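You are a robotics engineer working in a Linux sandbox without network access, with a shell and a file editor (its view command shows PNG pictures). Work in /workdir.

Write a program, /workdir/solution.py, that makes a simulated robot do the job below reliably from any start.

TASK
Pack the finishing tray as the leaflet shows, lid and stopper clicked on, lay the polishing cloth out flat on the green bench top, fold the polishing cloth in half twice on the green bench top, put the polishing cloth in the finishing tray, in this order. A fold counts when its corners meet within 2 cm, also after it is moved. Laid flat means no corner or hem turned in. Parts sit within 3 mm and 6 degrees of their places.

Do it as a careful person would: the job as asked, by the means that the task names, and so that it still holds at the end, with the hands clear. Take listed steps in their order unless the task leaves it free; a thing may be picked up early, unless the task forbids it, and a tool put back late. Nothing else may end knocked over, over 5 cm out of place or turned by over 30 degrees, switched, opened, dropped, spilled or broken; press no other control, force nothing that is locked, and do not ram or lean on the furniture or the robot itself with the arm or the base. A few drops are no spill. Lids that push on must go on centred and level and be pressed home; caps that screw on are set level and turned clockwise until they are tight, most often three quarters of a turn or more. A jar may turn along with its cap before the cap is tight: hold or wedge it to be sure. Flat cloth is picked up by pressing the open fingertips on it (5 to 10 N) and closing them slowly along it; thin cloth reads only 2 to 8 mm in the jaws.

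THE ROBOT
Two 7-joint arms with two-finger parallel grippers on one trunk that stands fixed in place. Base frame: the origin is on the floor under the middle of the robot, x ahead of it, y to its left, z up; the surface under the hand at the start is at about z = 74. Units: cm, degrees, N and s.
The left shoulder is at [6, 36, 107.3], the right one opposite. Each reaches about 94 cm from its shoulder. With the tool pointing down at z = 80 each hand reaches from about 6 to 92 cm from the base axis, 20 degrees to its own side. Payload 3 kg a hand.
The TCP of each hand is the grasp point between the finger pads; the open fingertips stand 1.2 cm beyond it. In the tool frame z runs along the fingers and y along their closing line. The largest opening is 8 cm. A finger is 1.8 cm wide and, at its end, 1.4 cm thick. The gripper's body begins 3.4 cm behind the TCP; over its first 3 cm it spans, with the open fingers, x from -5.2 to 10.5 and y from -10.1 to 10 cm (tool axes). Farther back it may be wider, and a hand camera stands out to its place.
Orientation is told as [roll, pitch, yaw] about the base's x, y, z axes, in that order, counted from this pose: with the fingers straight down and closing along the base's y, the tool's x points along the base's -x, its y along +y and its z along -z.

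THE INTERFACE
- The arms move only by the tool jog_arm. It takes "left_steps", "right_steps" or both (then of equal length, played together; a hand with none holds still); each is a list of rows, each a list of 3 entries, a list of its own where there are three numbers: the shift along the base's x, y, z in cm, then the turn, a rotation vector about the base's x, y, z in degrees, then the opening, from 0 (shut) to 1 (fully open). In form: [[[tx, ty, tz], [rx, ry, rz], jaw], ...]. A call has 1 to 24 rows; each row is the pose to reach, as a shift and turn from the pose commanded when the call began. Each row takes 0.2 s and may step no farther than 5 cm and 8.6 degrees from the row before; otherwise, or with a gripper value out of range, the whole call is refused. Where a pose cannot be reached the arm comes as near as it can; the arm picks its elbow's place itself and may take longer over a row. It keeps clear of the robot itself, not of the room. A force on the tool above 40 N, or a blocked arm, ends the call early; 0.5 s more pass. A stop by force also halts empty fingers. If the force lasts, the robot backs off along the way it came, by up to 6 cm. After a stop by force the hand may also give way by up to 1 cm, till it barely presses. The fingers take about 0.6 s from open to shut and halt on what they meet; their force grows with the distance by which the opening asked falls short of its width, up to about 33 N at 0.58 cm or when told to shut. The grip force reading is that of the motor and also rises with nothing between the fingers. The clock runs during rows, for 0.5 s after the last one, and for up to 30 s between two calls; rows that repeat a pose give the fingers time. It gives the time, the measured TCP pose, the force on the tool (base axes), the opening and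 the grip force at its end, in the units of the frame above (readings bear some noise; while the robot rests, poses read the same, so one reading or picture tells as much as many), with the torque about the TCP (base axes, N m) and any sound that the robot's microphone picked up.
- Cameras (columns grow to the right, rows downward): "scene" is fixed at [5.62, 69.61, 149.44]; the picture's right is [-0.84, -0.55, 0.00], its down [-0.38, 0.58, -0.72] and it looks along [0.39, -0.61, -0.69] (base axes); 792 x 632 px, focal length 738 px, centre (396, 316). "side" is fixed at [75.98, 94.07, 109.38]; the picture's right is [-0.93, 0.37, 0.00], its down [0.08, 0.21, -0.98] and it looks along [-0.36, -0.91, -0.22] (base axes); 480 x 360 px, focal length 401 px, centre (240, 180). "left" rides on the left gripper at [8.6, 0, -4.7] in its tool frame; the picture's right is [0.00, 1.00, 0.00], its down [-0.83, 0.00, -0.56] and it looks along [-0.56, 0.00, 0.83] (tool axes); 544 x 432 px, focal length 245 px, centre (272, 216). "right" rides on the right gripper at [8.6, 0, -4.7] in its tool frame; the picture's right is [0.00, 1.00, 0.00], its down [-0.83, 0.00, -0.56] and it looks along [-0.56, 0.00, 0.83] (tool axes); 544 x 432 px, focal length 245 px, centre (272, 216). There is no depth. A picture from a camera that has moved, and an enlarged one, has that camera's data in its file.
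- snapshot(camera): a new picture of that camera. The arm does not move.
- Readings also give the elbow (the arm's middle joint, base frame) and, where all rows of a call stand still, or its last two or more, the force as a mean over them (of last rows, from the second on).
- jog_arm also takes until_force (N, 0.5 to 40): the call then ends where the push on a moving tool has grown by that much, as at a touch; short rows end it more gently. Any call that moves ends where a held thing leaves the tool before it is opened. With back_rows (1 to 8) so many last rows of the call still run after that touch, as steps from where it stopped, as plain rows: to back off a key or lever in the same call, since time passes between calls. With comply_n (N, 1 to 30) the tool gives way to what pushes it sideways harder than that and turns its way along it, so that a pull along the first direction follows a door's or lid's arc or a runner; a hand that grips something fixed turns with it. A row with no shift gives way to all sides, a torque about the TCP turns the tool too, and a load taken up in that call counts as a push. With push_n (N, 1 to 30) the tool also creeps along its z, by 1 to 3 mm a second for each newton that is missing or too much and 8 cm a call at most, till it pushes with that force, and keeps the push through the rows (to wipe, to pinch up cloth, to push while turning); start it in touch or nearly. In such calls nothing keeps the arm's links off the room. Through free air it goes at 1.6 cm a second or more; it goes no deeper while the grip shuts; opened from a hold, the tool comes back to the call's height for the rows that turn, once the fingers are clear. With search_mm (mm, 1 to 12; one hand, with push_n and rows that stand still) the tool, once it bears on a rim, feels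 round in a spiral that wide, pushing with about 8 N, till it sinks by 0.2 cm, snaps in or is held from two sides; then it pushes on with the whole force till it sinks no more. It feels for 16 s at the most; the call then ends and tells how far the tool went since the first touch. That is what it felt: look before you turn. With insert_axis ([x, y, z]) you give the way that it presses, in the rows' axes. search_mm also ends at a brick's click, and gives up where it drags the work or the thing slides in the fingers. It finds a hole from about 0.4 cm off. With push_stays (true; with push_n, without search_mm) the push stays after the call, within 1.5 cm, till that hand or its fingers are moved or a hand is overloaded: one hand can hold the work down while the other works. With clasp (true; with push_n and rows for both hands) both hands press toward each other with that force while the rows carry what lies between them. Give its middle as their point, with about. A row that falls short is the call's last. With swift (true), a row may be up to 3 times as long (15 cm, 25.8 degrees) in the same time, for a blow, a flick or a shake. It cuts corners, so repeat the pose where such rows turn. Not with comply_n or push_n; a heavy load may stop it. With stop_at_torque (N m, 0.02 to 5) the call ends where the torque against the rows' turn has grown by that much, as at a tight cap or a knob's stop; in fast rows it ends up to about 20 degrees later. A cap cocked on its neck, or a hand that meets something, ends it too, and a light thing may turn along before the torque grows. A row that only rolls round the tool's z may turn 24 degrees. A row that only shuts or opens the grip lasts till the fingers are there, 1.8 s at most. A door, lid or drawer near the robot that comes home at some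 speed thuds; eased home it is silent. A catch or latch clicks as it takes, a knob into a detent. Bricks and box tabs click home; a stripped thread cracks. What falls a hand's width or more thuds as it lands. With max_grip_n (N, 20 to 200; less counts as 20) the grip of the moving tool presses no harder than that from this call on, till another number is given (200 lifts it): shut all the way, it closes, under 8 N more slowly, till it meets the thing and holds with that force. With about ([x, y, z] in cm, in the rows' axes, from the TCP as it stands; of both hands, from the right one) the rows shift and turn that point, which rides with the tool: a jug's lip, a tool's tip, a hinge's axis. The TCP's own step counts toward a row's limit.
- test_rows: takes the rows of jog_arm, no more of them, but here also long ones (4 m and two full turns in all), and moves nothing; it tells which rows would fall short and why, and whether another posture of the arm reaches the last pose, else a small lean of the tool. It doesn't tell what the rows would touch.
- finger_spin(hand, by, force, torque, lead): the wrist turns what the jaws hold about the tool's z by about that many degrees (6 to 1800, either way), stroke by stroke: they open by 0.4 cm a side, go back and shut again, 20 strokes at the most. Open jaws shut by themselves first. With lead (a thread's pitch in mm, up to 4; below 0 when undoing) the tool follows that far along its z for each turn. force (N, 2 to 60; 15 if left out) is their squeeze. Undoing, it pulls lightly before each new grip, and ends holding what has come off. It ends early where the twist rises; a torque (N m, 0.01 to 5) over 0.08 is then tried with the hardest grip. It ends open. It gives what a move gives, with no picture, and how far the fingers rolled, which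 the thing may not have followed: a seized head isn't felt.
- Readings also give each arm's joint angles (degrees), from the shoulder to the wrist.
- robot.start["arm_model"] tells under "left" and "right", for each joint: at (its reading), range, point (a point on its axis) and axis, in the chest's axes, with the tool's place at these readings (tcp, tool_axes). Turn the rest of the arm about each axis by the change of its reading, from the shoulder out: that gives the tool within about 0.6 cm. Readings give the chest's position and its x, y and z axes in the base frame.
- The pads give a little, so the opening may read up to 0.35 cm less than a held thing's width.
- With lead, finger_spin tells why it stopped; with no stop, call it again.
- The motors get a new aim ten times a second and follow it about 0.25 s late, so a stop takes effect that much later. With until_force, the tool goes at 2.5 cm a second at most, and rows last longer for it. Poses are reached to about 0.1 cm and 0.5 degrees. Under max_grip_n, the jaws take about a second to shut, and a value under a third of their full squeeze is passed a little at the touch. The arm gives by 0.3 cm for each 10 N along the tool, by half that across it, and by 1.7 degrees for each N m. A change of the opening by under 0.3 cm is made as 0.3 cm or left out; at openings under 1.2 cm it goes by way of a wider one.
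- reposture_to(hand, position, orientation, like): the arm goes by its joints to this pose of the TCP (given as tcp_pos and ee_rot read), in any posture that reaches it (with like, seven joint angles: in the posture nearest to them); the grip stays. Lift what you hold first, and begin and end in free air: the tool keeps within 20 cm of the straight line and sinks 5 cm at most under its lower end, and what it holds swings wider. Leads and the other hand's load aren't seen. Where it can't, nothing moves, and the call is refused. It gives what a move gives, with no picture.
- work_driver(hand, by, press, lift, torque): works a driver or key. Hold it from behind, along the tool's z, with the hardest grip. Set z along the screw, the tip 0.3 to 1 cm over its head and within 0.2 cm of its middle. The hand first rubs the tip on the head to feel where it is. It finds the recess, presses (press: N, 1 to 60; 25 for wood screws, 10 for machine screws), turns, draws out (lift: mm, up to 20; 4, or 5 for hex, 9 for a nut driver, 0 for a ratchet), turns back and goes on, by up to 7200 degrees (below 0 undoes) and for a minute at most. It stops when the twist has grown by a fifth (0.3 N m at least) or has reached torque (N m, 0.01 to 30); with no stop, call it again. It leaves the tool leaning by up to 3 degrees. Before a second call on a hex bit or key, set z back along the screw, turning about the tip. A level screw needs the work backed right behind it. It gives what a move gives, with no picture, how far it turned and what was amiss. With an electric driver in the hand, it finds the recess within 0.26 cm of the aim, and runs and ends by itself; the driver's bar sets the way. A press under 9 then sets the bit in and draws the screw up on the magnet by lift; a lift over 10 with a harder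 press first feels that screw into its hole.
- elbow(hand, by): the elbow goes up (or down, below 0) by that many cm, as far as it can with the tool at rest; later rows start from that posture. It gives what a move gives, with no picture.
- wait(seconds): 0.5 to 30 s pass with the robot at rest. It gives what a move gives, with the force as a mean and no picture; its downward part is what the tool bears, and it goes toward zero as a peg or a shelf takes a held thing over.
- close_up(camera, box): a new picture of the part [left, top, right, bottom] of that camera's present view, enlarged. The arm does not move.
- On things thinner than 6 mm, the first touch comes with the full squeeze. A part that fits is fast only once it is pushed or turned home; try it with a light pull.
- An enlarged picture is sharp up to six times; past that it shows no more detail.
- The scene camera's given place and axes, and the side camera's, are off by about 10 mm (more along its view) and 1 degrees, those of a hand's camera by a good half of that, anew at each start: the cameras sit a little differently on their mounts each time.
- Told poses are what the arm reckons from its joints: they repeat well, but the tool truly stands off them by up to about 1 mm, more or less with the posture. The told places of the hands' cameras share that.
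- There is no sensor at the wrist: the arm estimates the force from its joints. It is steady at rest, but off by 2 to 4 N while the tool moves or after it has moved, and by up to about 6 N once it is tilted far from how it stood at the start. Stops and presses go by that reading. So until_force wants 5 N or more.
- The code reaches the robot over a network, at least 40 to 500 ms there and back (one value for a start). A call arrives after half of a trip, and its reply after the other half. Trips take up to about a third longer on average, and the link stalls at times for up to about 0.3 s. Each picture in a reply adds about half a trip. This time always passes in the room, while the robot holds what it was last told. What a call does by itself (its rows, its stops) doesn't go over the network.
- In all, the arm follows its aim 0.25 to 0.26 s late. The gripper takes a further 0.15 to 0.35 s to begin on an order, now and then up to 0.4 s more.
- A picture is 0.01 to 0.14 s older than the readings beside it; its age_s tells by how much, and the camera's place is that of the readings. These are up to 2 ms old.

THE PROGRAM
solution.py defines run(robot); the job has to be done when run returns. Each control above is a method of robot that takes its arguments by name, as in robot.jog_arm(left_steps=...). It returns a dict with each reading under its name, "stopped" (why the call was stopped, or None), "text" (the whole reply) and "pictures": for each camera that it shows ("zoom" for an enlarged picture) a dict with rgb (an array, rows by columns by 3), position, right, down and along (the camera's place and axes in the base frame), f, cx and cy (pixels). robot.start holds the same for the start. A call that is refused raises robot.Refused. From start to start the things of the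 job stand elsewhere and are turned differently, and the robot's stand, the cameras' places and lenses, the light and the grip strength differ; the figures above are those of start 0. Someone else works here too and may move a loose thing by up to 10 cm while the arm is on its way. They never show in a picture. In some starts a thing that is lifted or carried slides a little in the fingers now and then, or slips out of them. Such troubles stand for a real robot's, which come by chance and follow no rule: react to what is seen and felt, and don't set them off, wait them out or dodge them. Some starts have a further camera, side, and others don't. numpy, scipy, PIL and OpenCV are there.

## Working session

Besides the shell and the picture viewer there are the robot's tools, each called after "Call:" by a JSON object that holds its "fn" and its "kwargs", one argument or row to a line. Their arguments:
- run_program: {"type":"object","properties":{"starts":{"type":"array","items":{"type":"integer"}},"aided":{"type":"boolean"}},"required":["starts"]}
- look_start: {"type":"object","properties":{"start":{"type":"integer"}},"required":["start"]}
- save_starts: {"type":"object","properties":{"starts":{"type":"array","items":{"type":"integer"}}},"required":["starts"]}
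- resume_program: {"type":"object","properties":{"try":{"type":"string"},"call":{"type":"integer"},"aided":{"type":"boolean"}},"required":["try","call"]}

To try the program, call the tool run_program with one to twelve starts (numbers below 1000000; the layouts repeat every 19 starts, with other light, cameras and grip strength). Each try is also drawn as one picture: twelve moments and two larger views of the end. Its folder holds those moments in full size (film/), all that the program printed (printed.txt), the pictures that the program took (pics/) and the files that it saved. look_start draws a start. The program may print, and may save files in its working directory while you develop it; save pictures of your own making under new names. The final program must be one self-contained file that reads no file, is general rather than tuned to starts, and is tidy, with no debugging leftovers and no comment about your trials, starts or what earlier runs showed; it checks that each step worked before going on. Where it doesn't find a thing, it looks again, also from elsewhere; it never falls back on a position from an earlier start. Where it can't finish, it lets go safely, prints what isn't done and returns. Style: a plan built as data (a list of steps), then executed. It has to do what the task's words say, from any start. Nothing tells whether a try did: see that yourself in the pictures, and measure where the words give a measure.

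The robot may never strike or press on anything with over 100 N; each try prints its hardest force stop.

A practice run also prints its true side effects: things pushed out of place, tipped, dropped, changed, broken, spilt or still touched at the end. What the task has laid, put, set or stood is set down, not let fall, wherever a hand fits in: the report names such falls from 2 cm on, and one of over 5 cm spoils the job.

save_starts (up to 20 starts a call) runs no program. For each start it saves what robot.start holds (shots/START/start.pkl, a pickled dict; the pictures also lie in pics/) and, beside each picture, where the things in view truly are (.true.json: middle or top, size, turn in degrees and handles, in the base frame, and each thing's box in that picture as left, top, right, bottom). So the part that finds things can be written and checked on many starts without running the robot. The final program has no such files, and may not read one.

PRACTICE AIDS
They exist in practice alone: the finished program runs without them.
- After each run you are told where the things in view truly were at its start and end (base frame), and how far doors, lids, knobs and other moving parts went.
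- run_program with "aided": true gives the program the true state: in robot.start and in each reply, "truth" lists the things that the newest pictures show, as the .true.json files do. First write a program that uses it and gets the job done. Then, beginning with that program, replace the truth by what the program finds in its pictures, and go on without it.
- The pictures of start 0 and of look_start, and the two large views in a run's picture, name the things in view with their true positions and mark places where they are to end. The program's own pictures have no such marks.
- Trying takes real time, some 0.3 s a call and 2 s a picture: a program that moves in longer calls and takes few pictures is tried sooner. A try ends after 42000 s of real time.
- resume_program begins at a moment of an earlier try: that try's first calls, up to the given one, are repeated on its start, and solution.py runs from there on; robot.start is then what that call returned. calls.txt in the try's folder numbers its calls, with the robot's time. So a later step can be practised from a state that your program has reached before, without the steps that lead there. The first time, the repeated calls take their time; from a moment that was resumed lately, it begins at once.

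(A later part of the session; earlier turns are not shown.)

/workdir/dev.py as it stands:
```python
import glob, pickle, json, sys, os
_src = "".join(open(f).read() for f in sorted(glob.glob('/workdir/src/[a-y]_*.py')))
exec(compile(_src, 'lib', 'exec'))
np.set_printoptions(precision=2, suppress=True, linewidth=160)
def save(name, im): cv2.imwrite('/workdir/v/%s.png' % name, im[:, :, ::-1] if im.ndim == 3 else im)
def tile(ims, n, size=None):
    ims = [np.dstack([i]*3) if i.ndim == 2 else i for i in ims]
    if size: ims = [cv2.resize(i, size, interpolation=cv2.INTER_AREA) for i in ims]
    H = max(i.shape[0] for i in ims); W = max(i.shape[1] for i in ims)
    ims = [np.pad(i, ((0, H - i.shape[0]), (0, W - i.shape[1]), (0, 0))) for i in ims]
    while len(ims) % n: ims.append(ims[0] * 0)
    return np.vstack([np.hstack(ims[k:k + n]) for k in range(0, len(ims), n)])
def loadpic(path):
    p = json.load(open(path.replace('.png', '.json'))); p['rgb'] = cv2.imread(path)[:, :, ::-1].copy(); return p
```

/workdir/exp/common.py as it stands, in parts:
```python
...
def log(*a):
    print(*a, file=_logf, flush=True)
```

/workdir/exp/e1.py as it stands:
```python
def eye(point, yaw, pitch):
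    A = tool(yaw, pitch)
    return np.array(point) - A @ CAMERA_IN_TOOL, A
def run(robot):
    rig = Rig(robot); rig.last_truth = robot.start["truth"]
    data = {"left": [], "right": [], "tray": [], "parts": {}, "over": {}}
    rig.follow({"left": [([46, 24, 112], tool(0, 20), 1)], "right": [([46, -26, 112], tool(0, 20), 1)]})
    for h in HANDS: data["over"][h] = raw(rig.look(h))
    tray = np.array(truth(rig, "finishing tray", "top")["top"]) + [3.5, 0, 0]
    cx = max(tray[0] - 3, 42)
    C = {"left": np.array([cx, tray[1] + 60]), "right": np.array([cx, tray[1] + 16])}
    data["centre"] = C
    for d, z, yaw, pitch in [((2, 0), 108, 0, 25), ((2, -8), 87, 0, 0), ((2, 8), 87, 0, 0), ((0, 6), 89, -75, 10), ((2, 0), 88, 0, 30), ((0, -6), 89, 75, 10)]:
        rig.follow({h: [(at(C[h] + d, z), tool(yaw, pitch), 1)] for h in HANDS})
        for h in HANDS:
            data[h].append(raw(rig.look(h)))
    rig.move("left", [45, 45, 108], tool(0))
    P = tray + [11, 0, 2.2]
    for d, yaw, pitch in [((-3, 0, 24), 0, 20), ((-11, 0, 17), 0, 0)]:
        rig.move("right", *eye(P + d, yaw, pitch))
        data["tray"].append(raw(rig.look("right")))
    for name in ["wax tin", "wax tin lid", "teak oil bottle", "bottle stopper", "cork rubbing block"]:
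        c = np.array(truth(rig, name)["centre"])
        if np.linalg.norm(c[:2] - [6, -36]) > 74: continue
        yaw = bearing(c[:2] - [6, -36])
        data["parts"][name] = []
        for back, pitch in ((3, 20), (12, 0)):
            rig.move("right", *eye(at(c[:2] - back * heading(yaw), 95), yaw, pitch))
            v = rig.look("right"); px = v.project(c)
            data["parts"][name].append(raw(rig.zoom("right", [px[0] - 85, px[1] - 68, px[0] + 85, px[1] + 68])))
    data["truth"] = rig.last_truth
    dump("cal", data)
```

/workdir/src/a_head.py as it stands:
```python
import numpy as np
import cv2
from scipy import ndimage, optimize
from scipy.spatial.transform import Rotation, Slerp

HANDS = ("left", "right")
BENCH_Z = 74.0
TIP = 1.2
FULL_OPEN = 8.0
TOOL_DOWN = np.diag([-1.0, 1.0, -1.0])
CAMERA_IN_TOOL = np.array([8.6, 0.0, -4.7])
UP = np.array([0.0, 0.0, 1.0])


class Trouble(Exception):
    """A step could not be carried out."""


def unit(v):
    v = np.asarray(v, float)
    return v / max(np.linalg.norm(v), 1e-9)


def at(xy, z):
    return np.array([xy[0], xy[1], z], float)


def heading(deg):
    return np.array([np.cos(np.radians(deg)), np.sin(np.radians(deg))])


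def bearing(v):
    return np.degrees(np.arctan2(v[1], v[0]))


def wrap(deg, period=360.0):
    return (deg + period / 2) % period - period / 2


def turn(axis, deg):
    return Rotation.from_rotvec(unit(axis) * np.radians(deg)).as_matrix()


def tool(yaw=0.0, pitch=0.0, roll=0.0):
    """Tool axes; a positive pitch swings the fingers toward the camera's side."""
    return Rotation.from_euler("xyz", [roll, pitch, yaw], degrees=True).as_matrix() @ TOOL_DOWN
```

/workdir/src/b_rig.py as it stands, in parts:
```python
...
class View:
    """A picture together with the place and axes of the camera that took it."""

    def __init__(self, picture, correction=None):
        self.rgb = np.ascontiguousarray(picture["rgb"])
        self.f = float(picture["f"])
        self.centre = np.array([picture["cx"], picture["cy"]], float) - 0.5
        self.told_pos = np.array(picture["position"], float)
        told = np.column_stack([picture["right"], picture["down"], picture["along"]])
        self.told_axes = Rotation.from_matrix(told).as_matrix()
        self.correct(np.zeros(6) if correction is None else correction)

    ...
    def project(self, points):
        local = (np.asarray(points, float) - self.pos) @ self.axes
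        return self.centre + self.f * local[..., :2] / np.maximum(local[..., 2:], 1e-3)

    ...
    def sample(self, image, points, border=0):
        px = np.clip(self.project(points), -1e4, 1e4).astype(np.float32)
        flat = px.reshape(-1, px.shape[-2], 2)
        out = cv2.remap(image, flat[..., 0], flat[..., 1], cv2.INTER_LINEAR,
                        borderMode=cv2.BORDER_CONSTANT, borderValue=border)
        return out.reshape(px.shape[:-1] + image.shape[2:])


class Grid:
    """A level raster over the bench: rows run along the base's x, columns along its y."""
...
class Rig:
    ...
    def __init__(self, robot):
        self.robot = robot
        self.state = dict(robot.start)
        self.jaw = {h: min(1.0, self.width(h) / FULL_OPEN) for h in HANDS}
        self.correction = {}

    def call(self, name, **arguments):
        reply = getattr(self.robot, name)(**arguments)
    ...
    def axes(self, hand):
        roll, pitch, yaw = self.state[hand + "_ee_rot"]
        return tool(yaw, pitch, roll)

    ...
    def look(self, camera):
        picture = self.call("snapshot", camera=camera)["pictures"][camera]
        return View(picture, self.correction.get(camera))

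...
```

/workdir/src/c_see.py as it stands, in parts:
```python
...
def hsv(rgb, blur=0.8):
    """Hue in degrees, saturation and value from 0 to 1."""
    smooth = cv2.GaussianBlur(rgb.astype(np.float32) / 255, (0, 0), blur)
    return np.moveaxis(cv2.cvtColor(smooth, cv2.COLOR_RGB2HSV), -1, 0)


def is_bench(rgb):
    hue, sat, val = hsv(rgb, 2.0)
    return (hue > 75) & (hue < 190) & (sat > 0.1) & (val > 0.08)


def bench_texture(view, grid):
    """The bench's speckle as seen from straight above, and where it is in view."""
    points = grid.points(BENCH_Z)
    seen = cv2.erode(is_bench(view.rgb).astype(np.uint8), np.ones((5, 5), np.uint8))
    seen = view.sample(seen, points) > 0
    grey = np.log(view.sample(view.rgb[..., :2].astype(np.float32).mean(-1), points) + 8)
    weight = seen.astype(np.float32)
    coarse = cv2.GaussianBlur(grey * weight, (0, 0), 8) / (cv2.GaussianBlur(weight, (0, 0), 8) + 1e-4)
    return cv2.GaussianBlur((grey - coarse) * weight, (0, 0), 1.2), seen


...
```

View /workdir/v/a.png

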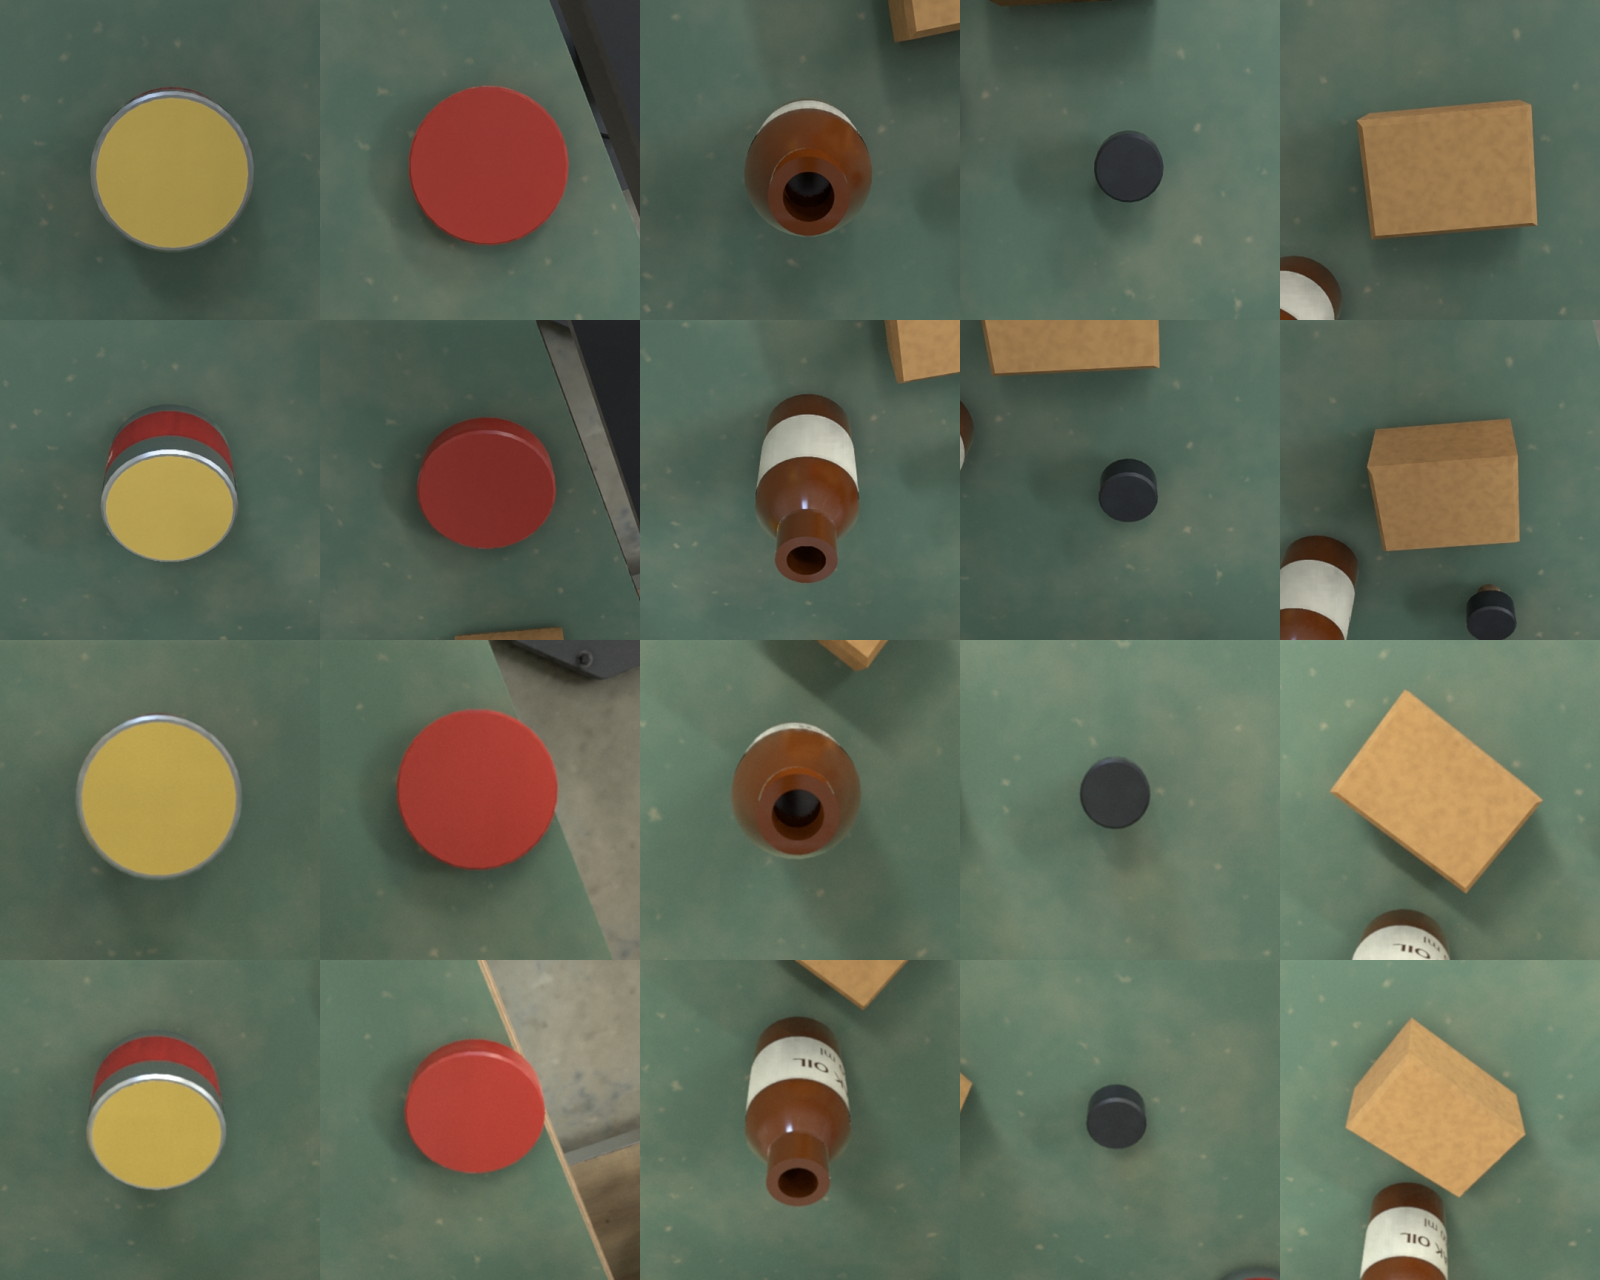

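View /workdir/v/b.png

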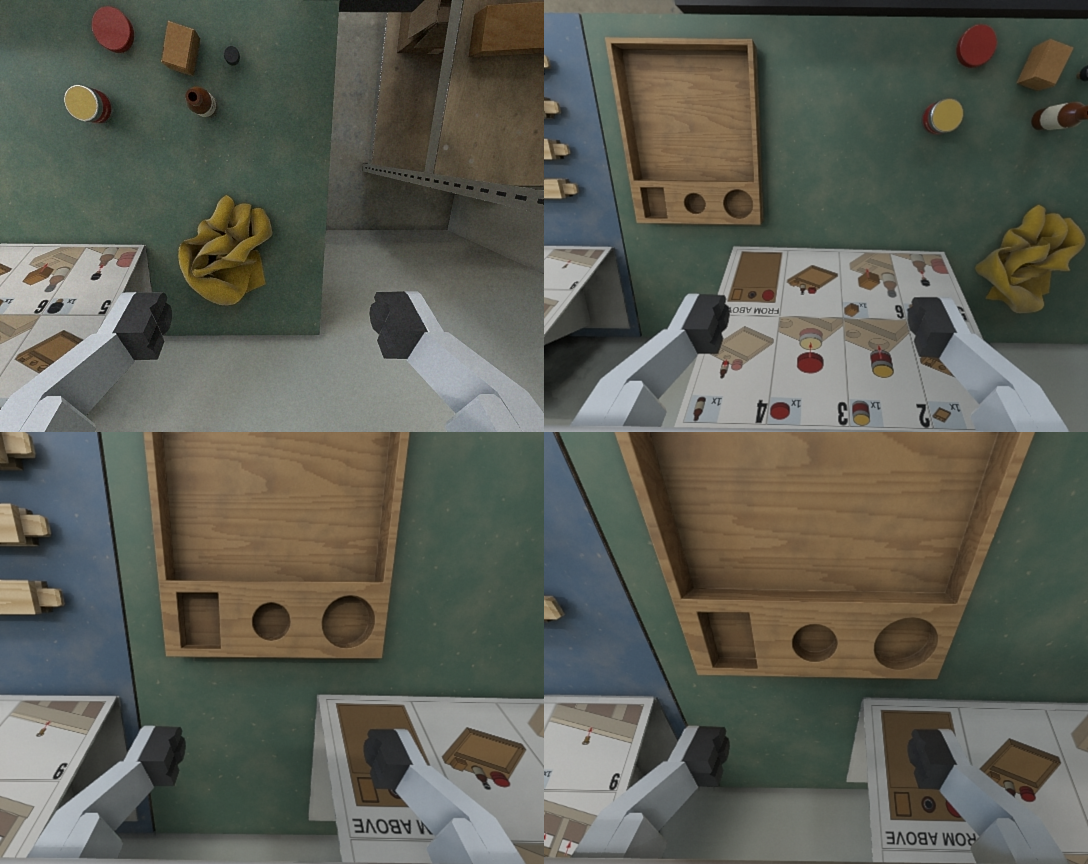

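```bash
cd /workdir; python3 - <<'EOF'
import re
s=open('src/b_rig.py').read()
s=s.replace('''    def __init__(self, picture, correction=None):
        self.rgb = np.ascontiguousarray(picture["rgb"])
''','''    def __init__(self, picture, correction=None, gain=None):
        self.rgb = np.clip(picture["rgb"] * (1.0 if gain is None else gain), 0, 255).astype(np.uint8)
''')
s=s.replace('''        self.correction = {}
''','''        self.correction = {}
        self.gain = {}
''')
s=s.replace("return View(picture, self.correction.get(camera))","return View(picture, self.correction.get(camera), self.gain.get(camera))")
open('src/b_rig.py','w').write(s)
s=open('src/c_see.py').read()
s=s.replace('''def bench_texture(''','''def white_balance(views):
    """Channel gains that give the bench top its own green."""
    seen = np.median(np.concatenate([v.rgb[is_bench(v.rgb)] for v in views]), 0)
    return BENCH_TINT * seen[1] / seen


def colours(view):
    """Masks of the colours that the things of the job have."""
    hue, sat, val = hsv(view.rgb)
    green = (hue > 85) & (hue < 185) & (sat > 0.11) & (val > 0.05)
    level = np.median(val[green]) if green.any() else 0.3
    hue = wrap(hue)
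    return {
        "green": green,
        "yellow": (hue > 39) & (hue < 66) & (sat > 0.4),
        "red": (hue > -20) & (hue < 11) & (sat > 0.42),
        "brown": (hue > 8) & (hue < 27) & (sat > 0.45) & (val < 1.5 * level),
        "tan": (hue > 22) & (hue < 41) & (sat > 0.33) & (sat < 0.72),
        "black": ~green & (sat < 0.33) & (val < 0.85 * level),
        "white": ~green & (sat < 0.22) & (val > 0.95 * level),
    }


def bench_texture(''')
open('src/c_see.py','w').write(s)
s=open('src/a_head.py').read()
s=s.replace('''TIP = 1.2''','''BENCH_TINT = np.array([0.82, 1.0, 0.87])
TIP = 1.2''')
open('src/a_head.py','w').write(s)
EOF
cat > src/d_parts.py <<'EOF'


# ---------------------------------------------------------------- the kit's parts

def ring(radius, z, centre=(0.0, 0.0)):
    angles = np.linspace(0, 2 * np.pi, 48, endpoint=False)
    return np.column_stack([centre[0] + radius * np.cos(angles), centre[1] + radius * np.sin(angles),
                            np.full(48, float(z))])


def frame(length, width, z, centre=(0.0, 0.0)):
    return np.array([[centre[0] + a * length / 2, centre[1] + b * width / 2, z]
                     for a, b in ((1, 1), (-1, 1), (-1, -1), (1, -1))], float)


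def solid(*loops):
    return np.concatenate(loops)


@dataclass(frozen=True)
class Part:
    """Heights count from the part's foot. Each outline is a point set whose hull shows as an edge."""
    name: str
    height: float
    radius: float
    grip_width: float
    grip_height: float
    outlines: tuple
    patches: tuple
    round: bool = True


TIN = Part("wax tin", 4.0, 2.6, 5.2, 3.9, (ring(2.42, 4.0), solid(ring(2.6, 0), ring(2.6, 4.0))),
           ((("yellow",), 4.0, 0.0, 2.1, 1.0), (("yellow",), 4.0, 2.9, 3.6, -1.0)))
LID = Part("wax tin lid", 1.3, 2.9, 5.8, 1.45, (solid(ring(2.9, 0), ring(2.9, 1.2)),),
           ((("red",), 1.0, 0.0, 2.6, 1.0), (("red",), 1.0, 3.9, 4.6, -1.0)))
BOTTLE = Part("teak oil bottle", 8.2, 1.85, 3.7, 5.4,
              (ring(0.65, 8.2), ring(1.0, 8.2), solid(ring(1.85, 0), ring(1.85, 5.4))),
              ((("brown",), 6.0, 0.0, 1.2, 0.6), (("brown", "white"), 1.0, 0.0, 1.5, 0.2),
               (("brown", "black"), 7.9, 0.0, 0.8, 0.2), (("brown",), 6.0, 3.4, 4.2, -1.0)))
STOPPER = Part("bottle stopper", 2.4, 1.2, 2.4, 2.3, (solid(ring(1.2, 1.1), ring(1.2, 2.3)),),
               ((("black",), 2.0, 0.0, 1.0, 1.0), (("black",), 2.0, 2.0, 2.8, -1.5)))
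BLOCK = Part("cork rubbing block", 3.6, 3.4, 5.6, 3.75,
             (solid(frame(4.0, 5.6, 0), frame(4.0, 5.6, 3.6)),),
             ((("tan",), 3.4, 0.0, 1.9, 0.5), (("tan",), 0.2, 0.0, 1.9, 0.5), (("tan",), 1.8, 4.8, 5.6, -1.0)),
             round=False)
PARTS = (TIN, LID, BOTTLE, STOPPER, BLOCK)

TRAY_SIZE = (30.0, 23.0)
TRAY_HEIGHT = 2.8
TRAY_FLOOR = 0.6
CLOTH_BAY = (-3.5, 0.0)
POCKETS = {TIN.name: (11.1, 7.6), BOTTLE.name: (11.1, -0.2), BLOCK.name: (11.1, -7.6)}
TRAY_OUTLINES = (frame(*TRAY_SIZE, TRAY_HEIGHT), frame(21.4, 21.4, TRAY_HEIGHT, CLOTH_BAY),
                 ring(2.72, TRAY_HEIGHT, POCKETS[TIN.name]), ring(1.97, TRAY_HEIGHT, POCKETS[BOTTLE.name]),
                 frame(5.8, 4.2, TRAY_HEIGHT, POCKETS[BLOCK.name]))


@dataclass
class Place:
    """Where a thing stands: the middle of its foot and its turn."""
    foot: np.ndarray
    yaw: float = 0.0
    score: float = 0.0

    def point(self, xy, z=0.0):
        return self.foot + turn(UP, self.yaw) @ at(xy, z)


class Edges:
    """Scores how well outlines fall on the edges of a picture."""

    def __init__(self, view, blur):
        self.view = view
        smooth = np.log(cv2.GaussianBlur(view.rgb.astype(np.float32), (0, 0), blur) + 20)
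        self.slopes = [cv2.Sobel(smooth, cv2.CV_32F, *order, scale=blur / 8) for order in ((1, 0), (0, 1))]

    def trace(self, outlines, foot, axes, spacing=0.25):
        """Points along the outlines, and the picture's normals at them."""
        points, normals = [], []
        for outline in outlines:
            world = foot + outline @ axes.T
            hull = world[cv2.convexHull(self.view.project(world).astype(np.float32), returnPoints=False).ravel()]
            hull = np.vstack([hull, hull[:1]])
            run = np.r_[0, np.cumsum(np.linalg.norm(np.diff(hull, axis=0), axis=1))]
            stops = np.arange(spacing / 2, run[-1], spacing)
            along = np.column_stack([np.interp(stops, run, hull[:, k]) for k in range(3)])
            pixels = self.view.project(along)
            tangent = np.roll(pixels, -1, 0) - np.roll(pixels, 1, 0)
            points.append(along)
            normals.append(tangent[:, ::-1] * [1, -1] / (np.linalg.norm(tangent, axis=1, keepdims=True) + 1e-9))
        return np.concatenate(points), np.concatenate(normals)

    def score(self, points, normals):
        gx, gy = (self.view.sample(slope, points) for slope in self.slopes)
        across = gx * normals[:, :1] + gy * normals[:, 1:]
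        return np.sqrt(np.linalg.norm(across, axis=-1)).mean(-1)


def fit_outlines(view, outlines, foot, axes, reach, spin=0.0, free=np.eye(3)[:2]):
    """Shift (along the free directions) and spin (about the thing's z) the outlines onto their edges."""
    per_cm = view.f / max((foot - view.pos) @ view.axes[:, 2], 1.0)
    size = max(np.linalg.norm(outline[:, :2], axis=1).max() for outline in outlines)
    cell, turned = reach / 7, 0.0
    while True:
        edges = Edges(view, max(0.9, 0.6 * cell * per_cm))
        steps = np.stack(np.meshgrid(*[np.arange(-7, 8) * cell] * 2), -1).reshape(-1, 2) @ free
        notch = np.degrees(1.5 * cell / size)
        best = (-1.0,)
        for angle in np.arange(-np.ceil(spin / notch), np.ceil(spin / notch) + 1) * notch:
            points, normals = edges.trace(outlines, foot, axes @ turn(UP, turned + angle))
            scores = edges.score(points + steps[:, None], normals)
            best = max(best, (scores.max(), angle, int(scores.argmax())))
        foot, turned = foot + steps[best[2]], turned + best[1]
        if cell < 0.02:
            return foot, turned, best[0]
        cell, spin = cell / 3.5, min(spin, 1.5 * notch)


def refine(view, outlines, guess, reach, spin=0.0):
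    foot, turned, score = fit_outlines(view, outlines, guess.foot, turn(UP, guess.yaw), reach, spin)
    return Place(foot, guess.yaw + turned, score)


def clear_of_fingers(view):
    """The part of a hand camera's picture that the fingers cannot cover."""
    rows = (np.arange(view.rgb.shape[0]) - view.centre[1]) / view.f
    return np.repeat((rows < 0.27)[:, None], view.rgb.shape[1], 1)


def likeness(part, views, grid, base=BENCH_Z):
    """For each cell, how much the views look as if the part stood there (about 0 to 1)."""
    total, count = np.zeros(grid.shape), np.zeros(grid.shape)
    for view in views:
        masks, score = colours(view), np.zeros(grid.shape)
        seen = np.ones(grid.shape, bool)
        for names, z, inner, outer, weight in part.patches:
            span = np.arange(-np.ceil(outer / grid.cell), np.ceil(outer / grid.cell) + 1) * grid.cell
            radius = np.hypot(*np.meshgrid(span, span))
            kernel = ((radius >= inner) & (radius <= outer)).astype(np.float32)
            points = grid.points(base + z)
            layer = view.sample(np.any([masks[n] for n in names], 0).astype(np.float32), points)
            score += weight * cv2.filter2D(layer, -1, kernel / kernel.sum())
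            if weight > 0:
                visible = view.sample(clear_of_fingers(view).astype(np.float32), points)
                seen &= cv2.filter2D(visible, -1, kernel / kernel.sum()) > 0.95
        total += score * seen
        count += seen
    return total / np.maximum(count, 1)


def spot(part, views, grid, allowed, base=BENCH_Z):
    """The part's rough place among the allowed cells, or None."""
    score = ndimage.gaussian_filter(likeness(part, views, grid, base), 0.25 / grid.cell) * allowed
    cell = np.unravel_index(np.argmax(score), score.shape)
    return Place(grid.world(cell, base), 0.0, score[cell]) if score[cell] > 0.5 else None


def largest(mask):
    labels, count = ndimage.label(mask)
    return labels == 1 + np.argmax(np.bincount(labels.ravel())[1:]) if count else mask


def vote(views, grid, name, z):
    """The share of the views that see this colour at each cell."""
    points = grid.points(z)
    seen = [view.sample(clear_of_fingers(view).astype(np.float32), points) for view in views]
    hits = [view.sample(colours(view)[name].astype(np.float32), points) for view in views]
    return sum(h * s for h, s in zip(hits, seen)) / np.maximum(sum(seen), 0.5)


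def find_tray(views, grid):
    wood = vote(views, grid, "tan", BENCH_Z + TRAY_HEIGHT) > 0.4
    disc = np.ones((int(6 / grid.cell),) * 2, bool)
    wood = ndimage.binary_fill_holes(ndimage.binary_closing(wood, np.ones((3, 3))))
    labels, count = ndimage.label(ndimage.binary_opening(wood, disc))
    best = None
    for label in range(1, count + 1):
        centre, size, angle = cv2.minAreaRect(grid.world(np.argwhere(labels == label)).astype(np.float32))
        if np.abs(np.sort(size)[::-1] - TRAY_SIZE).max() > 4.5:
            continue
        yaw = wrap(angle + (90 if size[1] > size[0] else 0), 180)
        for view in views:
            for flip in (0, 180):
                place = refine(view, TRAY_OUTLINES, Place(at(centre, BENCH_Z), yaw + flip), 2.0, 3.0)
                best = place if best is None or place.score > best.score else best
    return best


def find_bench(views, grid):
    """The lowest and highest x and y of the green top."""
    green = ndimage.binary_opening(vote(views, grid, "green", BENCH_Z) > 0.3, np.ones((5, 5)))
    cells = grid.world(np.argwhere(largest(green)))
    return np.percentile(cells, 0.1, 0), np.percentile(cells, 99.9, 0)


def find_leaflet(views, grid, bench):
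    """The two ends of the line on which the leaflet's face stands on the bench."""
    xy = grid.points(BENCH_Z)[..., :2]
    on_bench = np.all((xy > bench[0] + 3) & (xy < bench[1] - 2), -1)
    paper = largest(ndimage.binary_opening((vote(views, grid, "white", BENCH_Z) > 0.5) & on_bench))
    columns = np.flatnonzero(paper.any(0))
    if len(columns) * grid.cell < 20:
        return None
    front = grid.world(np.column_stack([paper.argmax(0)[columns], columns]))
    line = optimize.least_squares(lambda p: np.polyval(p, front[:, 1]) - front[:, 0],
                                  [0.0, np.median(front[:, 0])], loss="cauchy", f_scale=0.3).x
    ys = front[np.abs(np.polyval(line, front[:, 1]) - front[:, 0]) < 1.0, 1]
    return np.array([[np.polyval(line, y), y] for y in (ys.min(), ys.max())])
EOF
sed -i 's/^import numpy as np/from dataclasses import dataclass\n\nimport numpy as np/' src/a_head.py
sed -i "s/^exec(compile(_src, 'lib', 'exec'))/open('\/tmp\/lib.py','w').write(_src); sys.path.insert(0,'\/tmp'); from lib import */" dev.py
cat > t4.py <<'EOF'
from dev import *
import time
for run in ['004_start2','004_start10','004_start12','004_start16']:
    d=pickle.load(open(f'runs/{run}/cal2.pkl','rb'))
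    T={(t['name'],'top' in t):t for t in d['truth']}
    gain={h:white_balance([View(d['over'][h])]) for h in HANDS}
    V=[View(p,d['corr'][h],gain[h]) for h in HANDS for p in (d['over'][h],d[h][0])]
    g=Grid([10,-80],[105,65],0.25)
    t=time.time()
    bench=find_bench(V,g); print(run,'bench',bench,np.array(T['green bench top',True]['top'][:2])+[[-30,-48.8],[30,48.8]].__array__() if 0 else T['green bench top',True]['top'])
    print(' leaflet',find_leaflet(V,g,bench).ravel(),T['leaflet',False]['centre'],T['leaflet',False]['yaw'])
    tray=find_tray(V[2:],g); tt=np.array(T['finishing tray',False]['centre'])
    print(' tray',tray.foot-tt,tray.yaw,tray.score,time.time()-t)
    for p in d['tray']:
        r=refine(View(p,d['corr']['right'],gain['right']),TRAY_OUTLINES,tray,0.7,1.0); print('   ',(r.point([11,0])-tt-[11,0,0])[:2],round(r.yaw,2),round(r.score,3))
    xy=g.points(0)[...,:2]; ok=np.all((xy>bench[0])&(xy<bench[1]),-1)&(xy[...,1]>tray.foot[1]+13)
    for part in PARTS:
        s=spot(part,V,g,ok); tr=T[part.name,False]
        if s is None: print('  ',part.name,'NONE'); continue
        L=likeness(part,V,g)*ok*(np.linalg.norm(xy-tr['centre'][:2],axis=-1)>3)
        out=[part.name,(s.foot-tr['centre'])[:2],round(s.score,2),'2nd',round(L.max(),2)]
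        for p in d['parts'].get(part.name,[]):
            r=refine(View(p,d['corr']['right'],gain['right']),part.outlines,s,0.8,0 if part.round else 90)
            out+=['|',(r.foot-tr['centre'])[:2],round(r.score,3)]+([] if part.round else [round(wrap(r.yaw-tr['yaw'],180),1)])
        print('  ',*out)
    print(time.time()-t)
EOF
python3 t4.py
```

```text
004_start2 bench (array([ 32.5, -45. ]), array([65.5 , 54.75])) [63.5, 5.0, 74.0]Traceback (most recent call last):
  File "/workdir/t4.py", line 11, in <module>
    print(' leaflet',find_leaflet(V,g,bench).ravel(),T['leaflet',False]['centre'],T['leaflet',False]['yaw'])
                     ^^^^^^^^^^^^^^^^^^^^^^^^^^^^^
AttributeError: 'NoneType' object has no attribute 'ravel'
```

```bash
cd /workdir; sed -i "s|for p in (d\['over'\]\[h\],d\[h\]\[0\])\]|for p in (d['over'][h],loadpic(f'runs/{run}/pics/000_{h}.png'))]|" t4.py; python3 t4.py
```

```text
004_start2 bench (array([ 32.5, -45. ]), array([94.5 , 54.75])) [63.5, 5.0, 74.0]
 leaflet [ 72.85 -21.5   72.32  21.75] [82.1, 0.1, 87.3] -89.0
 tray [ 0.06 -0.03 -1.4 ] -0.0303009046875543 0.48427860090140296 6.1278533935546875
    [0.09 0.  ] -0.03 0.304
    [0.04 0.01] 0.06 0.257
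   wax tin [-0.1   0.05] 0.97 2nd 0.47
   wax tin lid [ 0.1  -0.05] 0.99 2nd 0.22
   teak oil bottle NONE
   bottle stopper [41.8   0.35] 0.84 2nd 0.9 | [40.71 -0.74] 0.0 | [40.71 -0.74] 0.0
   cork rubbing block [0.5  0.15] 0.97 2nd 0.91
10.473740577697754
004_start10 bench (array([ 22.5, -55. ]), array([84.5 , 44.75])) [53.5, -5.0, 74.0]
 leaflet [ 62.12 -34.25  63.78   8.  ] [72.4, -13.3, 87.3] -92.0
 tray [ 0.12  0.02 -1.4 ] -0.07575226171888574 0.515734253899438 6.651252269744873
    [ 0.07 -0.13] -0.04 0.338
    [ 0.05 -0.13] -0.15 0.283
   wax tin [0.05 0.05] 0.97 2nd 0.63
   wax tin lid [0.05 0.15] 0.99 2nd 0.18 | [0.04 0.01] 0.396 | [0.09 0.04] 0.398
   teak oil bottle [ 0.1  -0.15] 0.93 2nd 0.37
   bottle stopper [0.05 0.  ] 0.77 2nd 0.79 | [0.04 0.01] 0.437 | [0.07 0.02] 0.39
   cork rubbing block [0.1  0.25] 0.99 2nd 0.92 | [ 0.12 -0.01] 0.32 0.3 | [ 0.03 -0.11] 0.319 -0.2
12.227858304977417
004_start12 bench (array([ 17.25, -65.  ]), array([79.5 , 34.75])) [48.5, -15.0, 74.0]
 leaflet [ 57.41 -43.25  57.84  -1.  ] [67.1, -21.7, 87.3] -91.0
 tray [-0.03 -0.02 -1.4 ] -0.045451357031331435 0.5040471540933108 6.010907173156738
    [ 0.02 -0.05] -0.08 0.332
    [ 0.04 -0.06] -0.12 0.282
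   wax tin [-0.15  0.05] 0.95 2nd 0.47 | [-0.05 -0.  ] 0.358 | [-0.09 -0.06] 0.304
   wax tin lid [-0.05  0.  ] 0.99 2nd 0.23 | [0.03 0.03] 0.396 | [0.04 0.02] 0.39
   teak oil bottle [-0.45  0.2 ] 0.71 2nd 0.39 | [ 0.03 -0.01] 0.356 | [0.06 0.  ] 0.359
   bottle stopper [-0.2 -0.1] 0.82 2nd 0.63 | [-0.   -0.09] 0.453 | [ 0.01 -0.  ] 0.424
   cork rubbing block [-0.4   0.05] 0.99 2nd 0.92 | [0.05 0.  ] 0.29 -0.4 | [-0.02 -0.13] 0.298 -0.4
11.246929407119751
004_start16 bench (array([ 27.37, -60.  ]), array([89.5 , 39.75])) [58.5, -10.0, 74.0]
 leaflet [ 64.52 -40.25  67.3    2.  ] [75.5, -19.2, 87.3] -94.0
 tray [-0.08  0.   -1.4 ] -0.045451357031331435 0.4618488161151867 5.3067708015441895
    [-0.02 -0.07] -0.14 0.3
    [-0.08 -0.06] -0.18 0.259
   wax tin [0.15 0.15] 0.95 2nd 0.64 | [-0.01 -0.02] 0.356 | [-0.09 -0.13] 0.29
   wax tin lid [-0.15  0.  ] 0.99 2nd 0.31 | [ 0.02 -0.06] 0.377 | [-0.02 -0.1 ] 0.378
   teak oil bottle [-0.3  0.3] 0.78 2nd 0.3 | [-0.06  0.01] 0.324 | [-0.09 -0.02] 0.325
   bottle stopper [-0.05 -0.05] 0.78 2nd 0.41 | [-0.   -0.04] 0.408 | [-0.03 -0.08] 0.374
   cork rubbing block [ 0.05 -0.05] 0.97 2nd 0.91 | [-0.05 -0.11] 0.315 -0.1 | [-0.21 -0.26] 0.267 -0.4
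10.45992660522461
```

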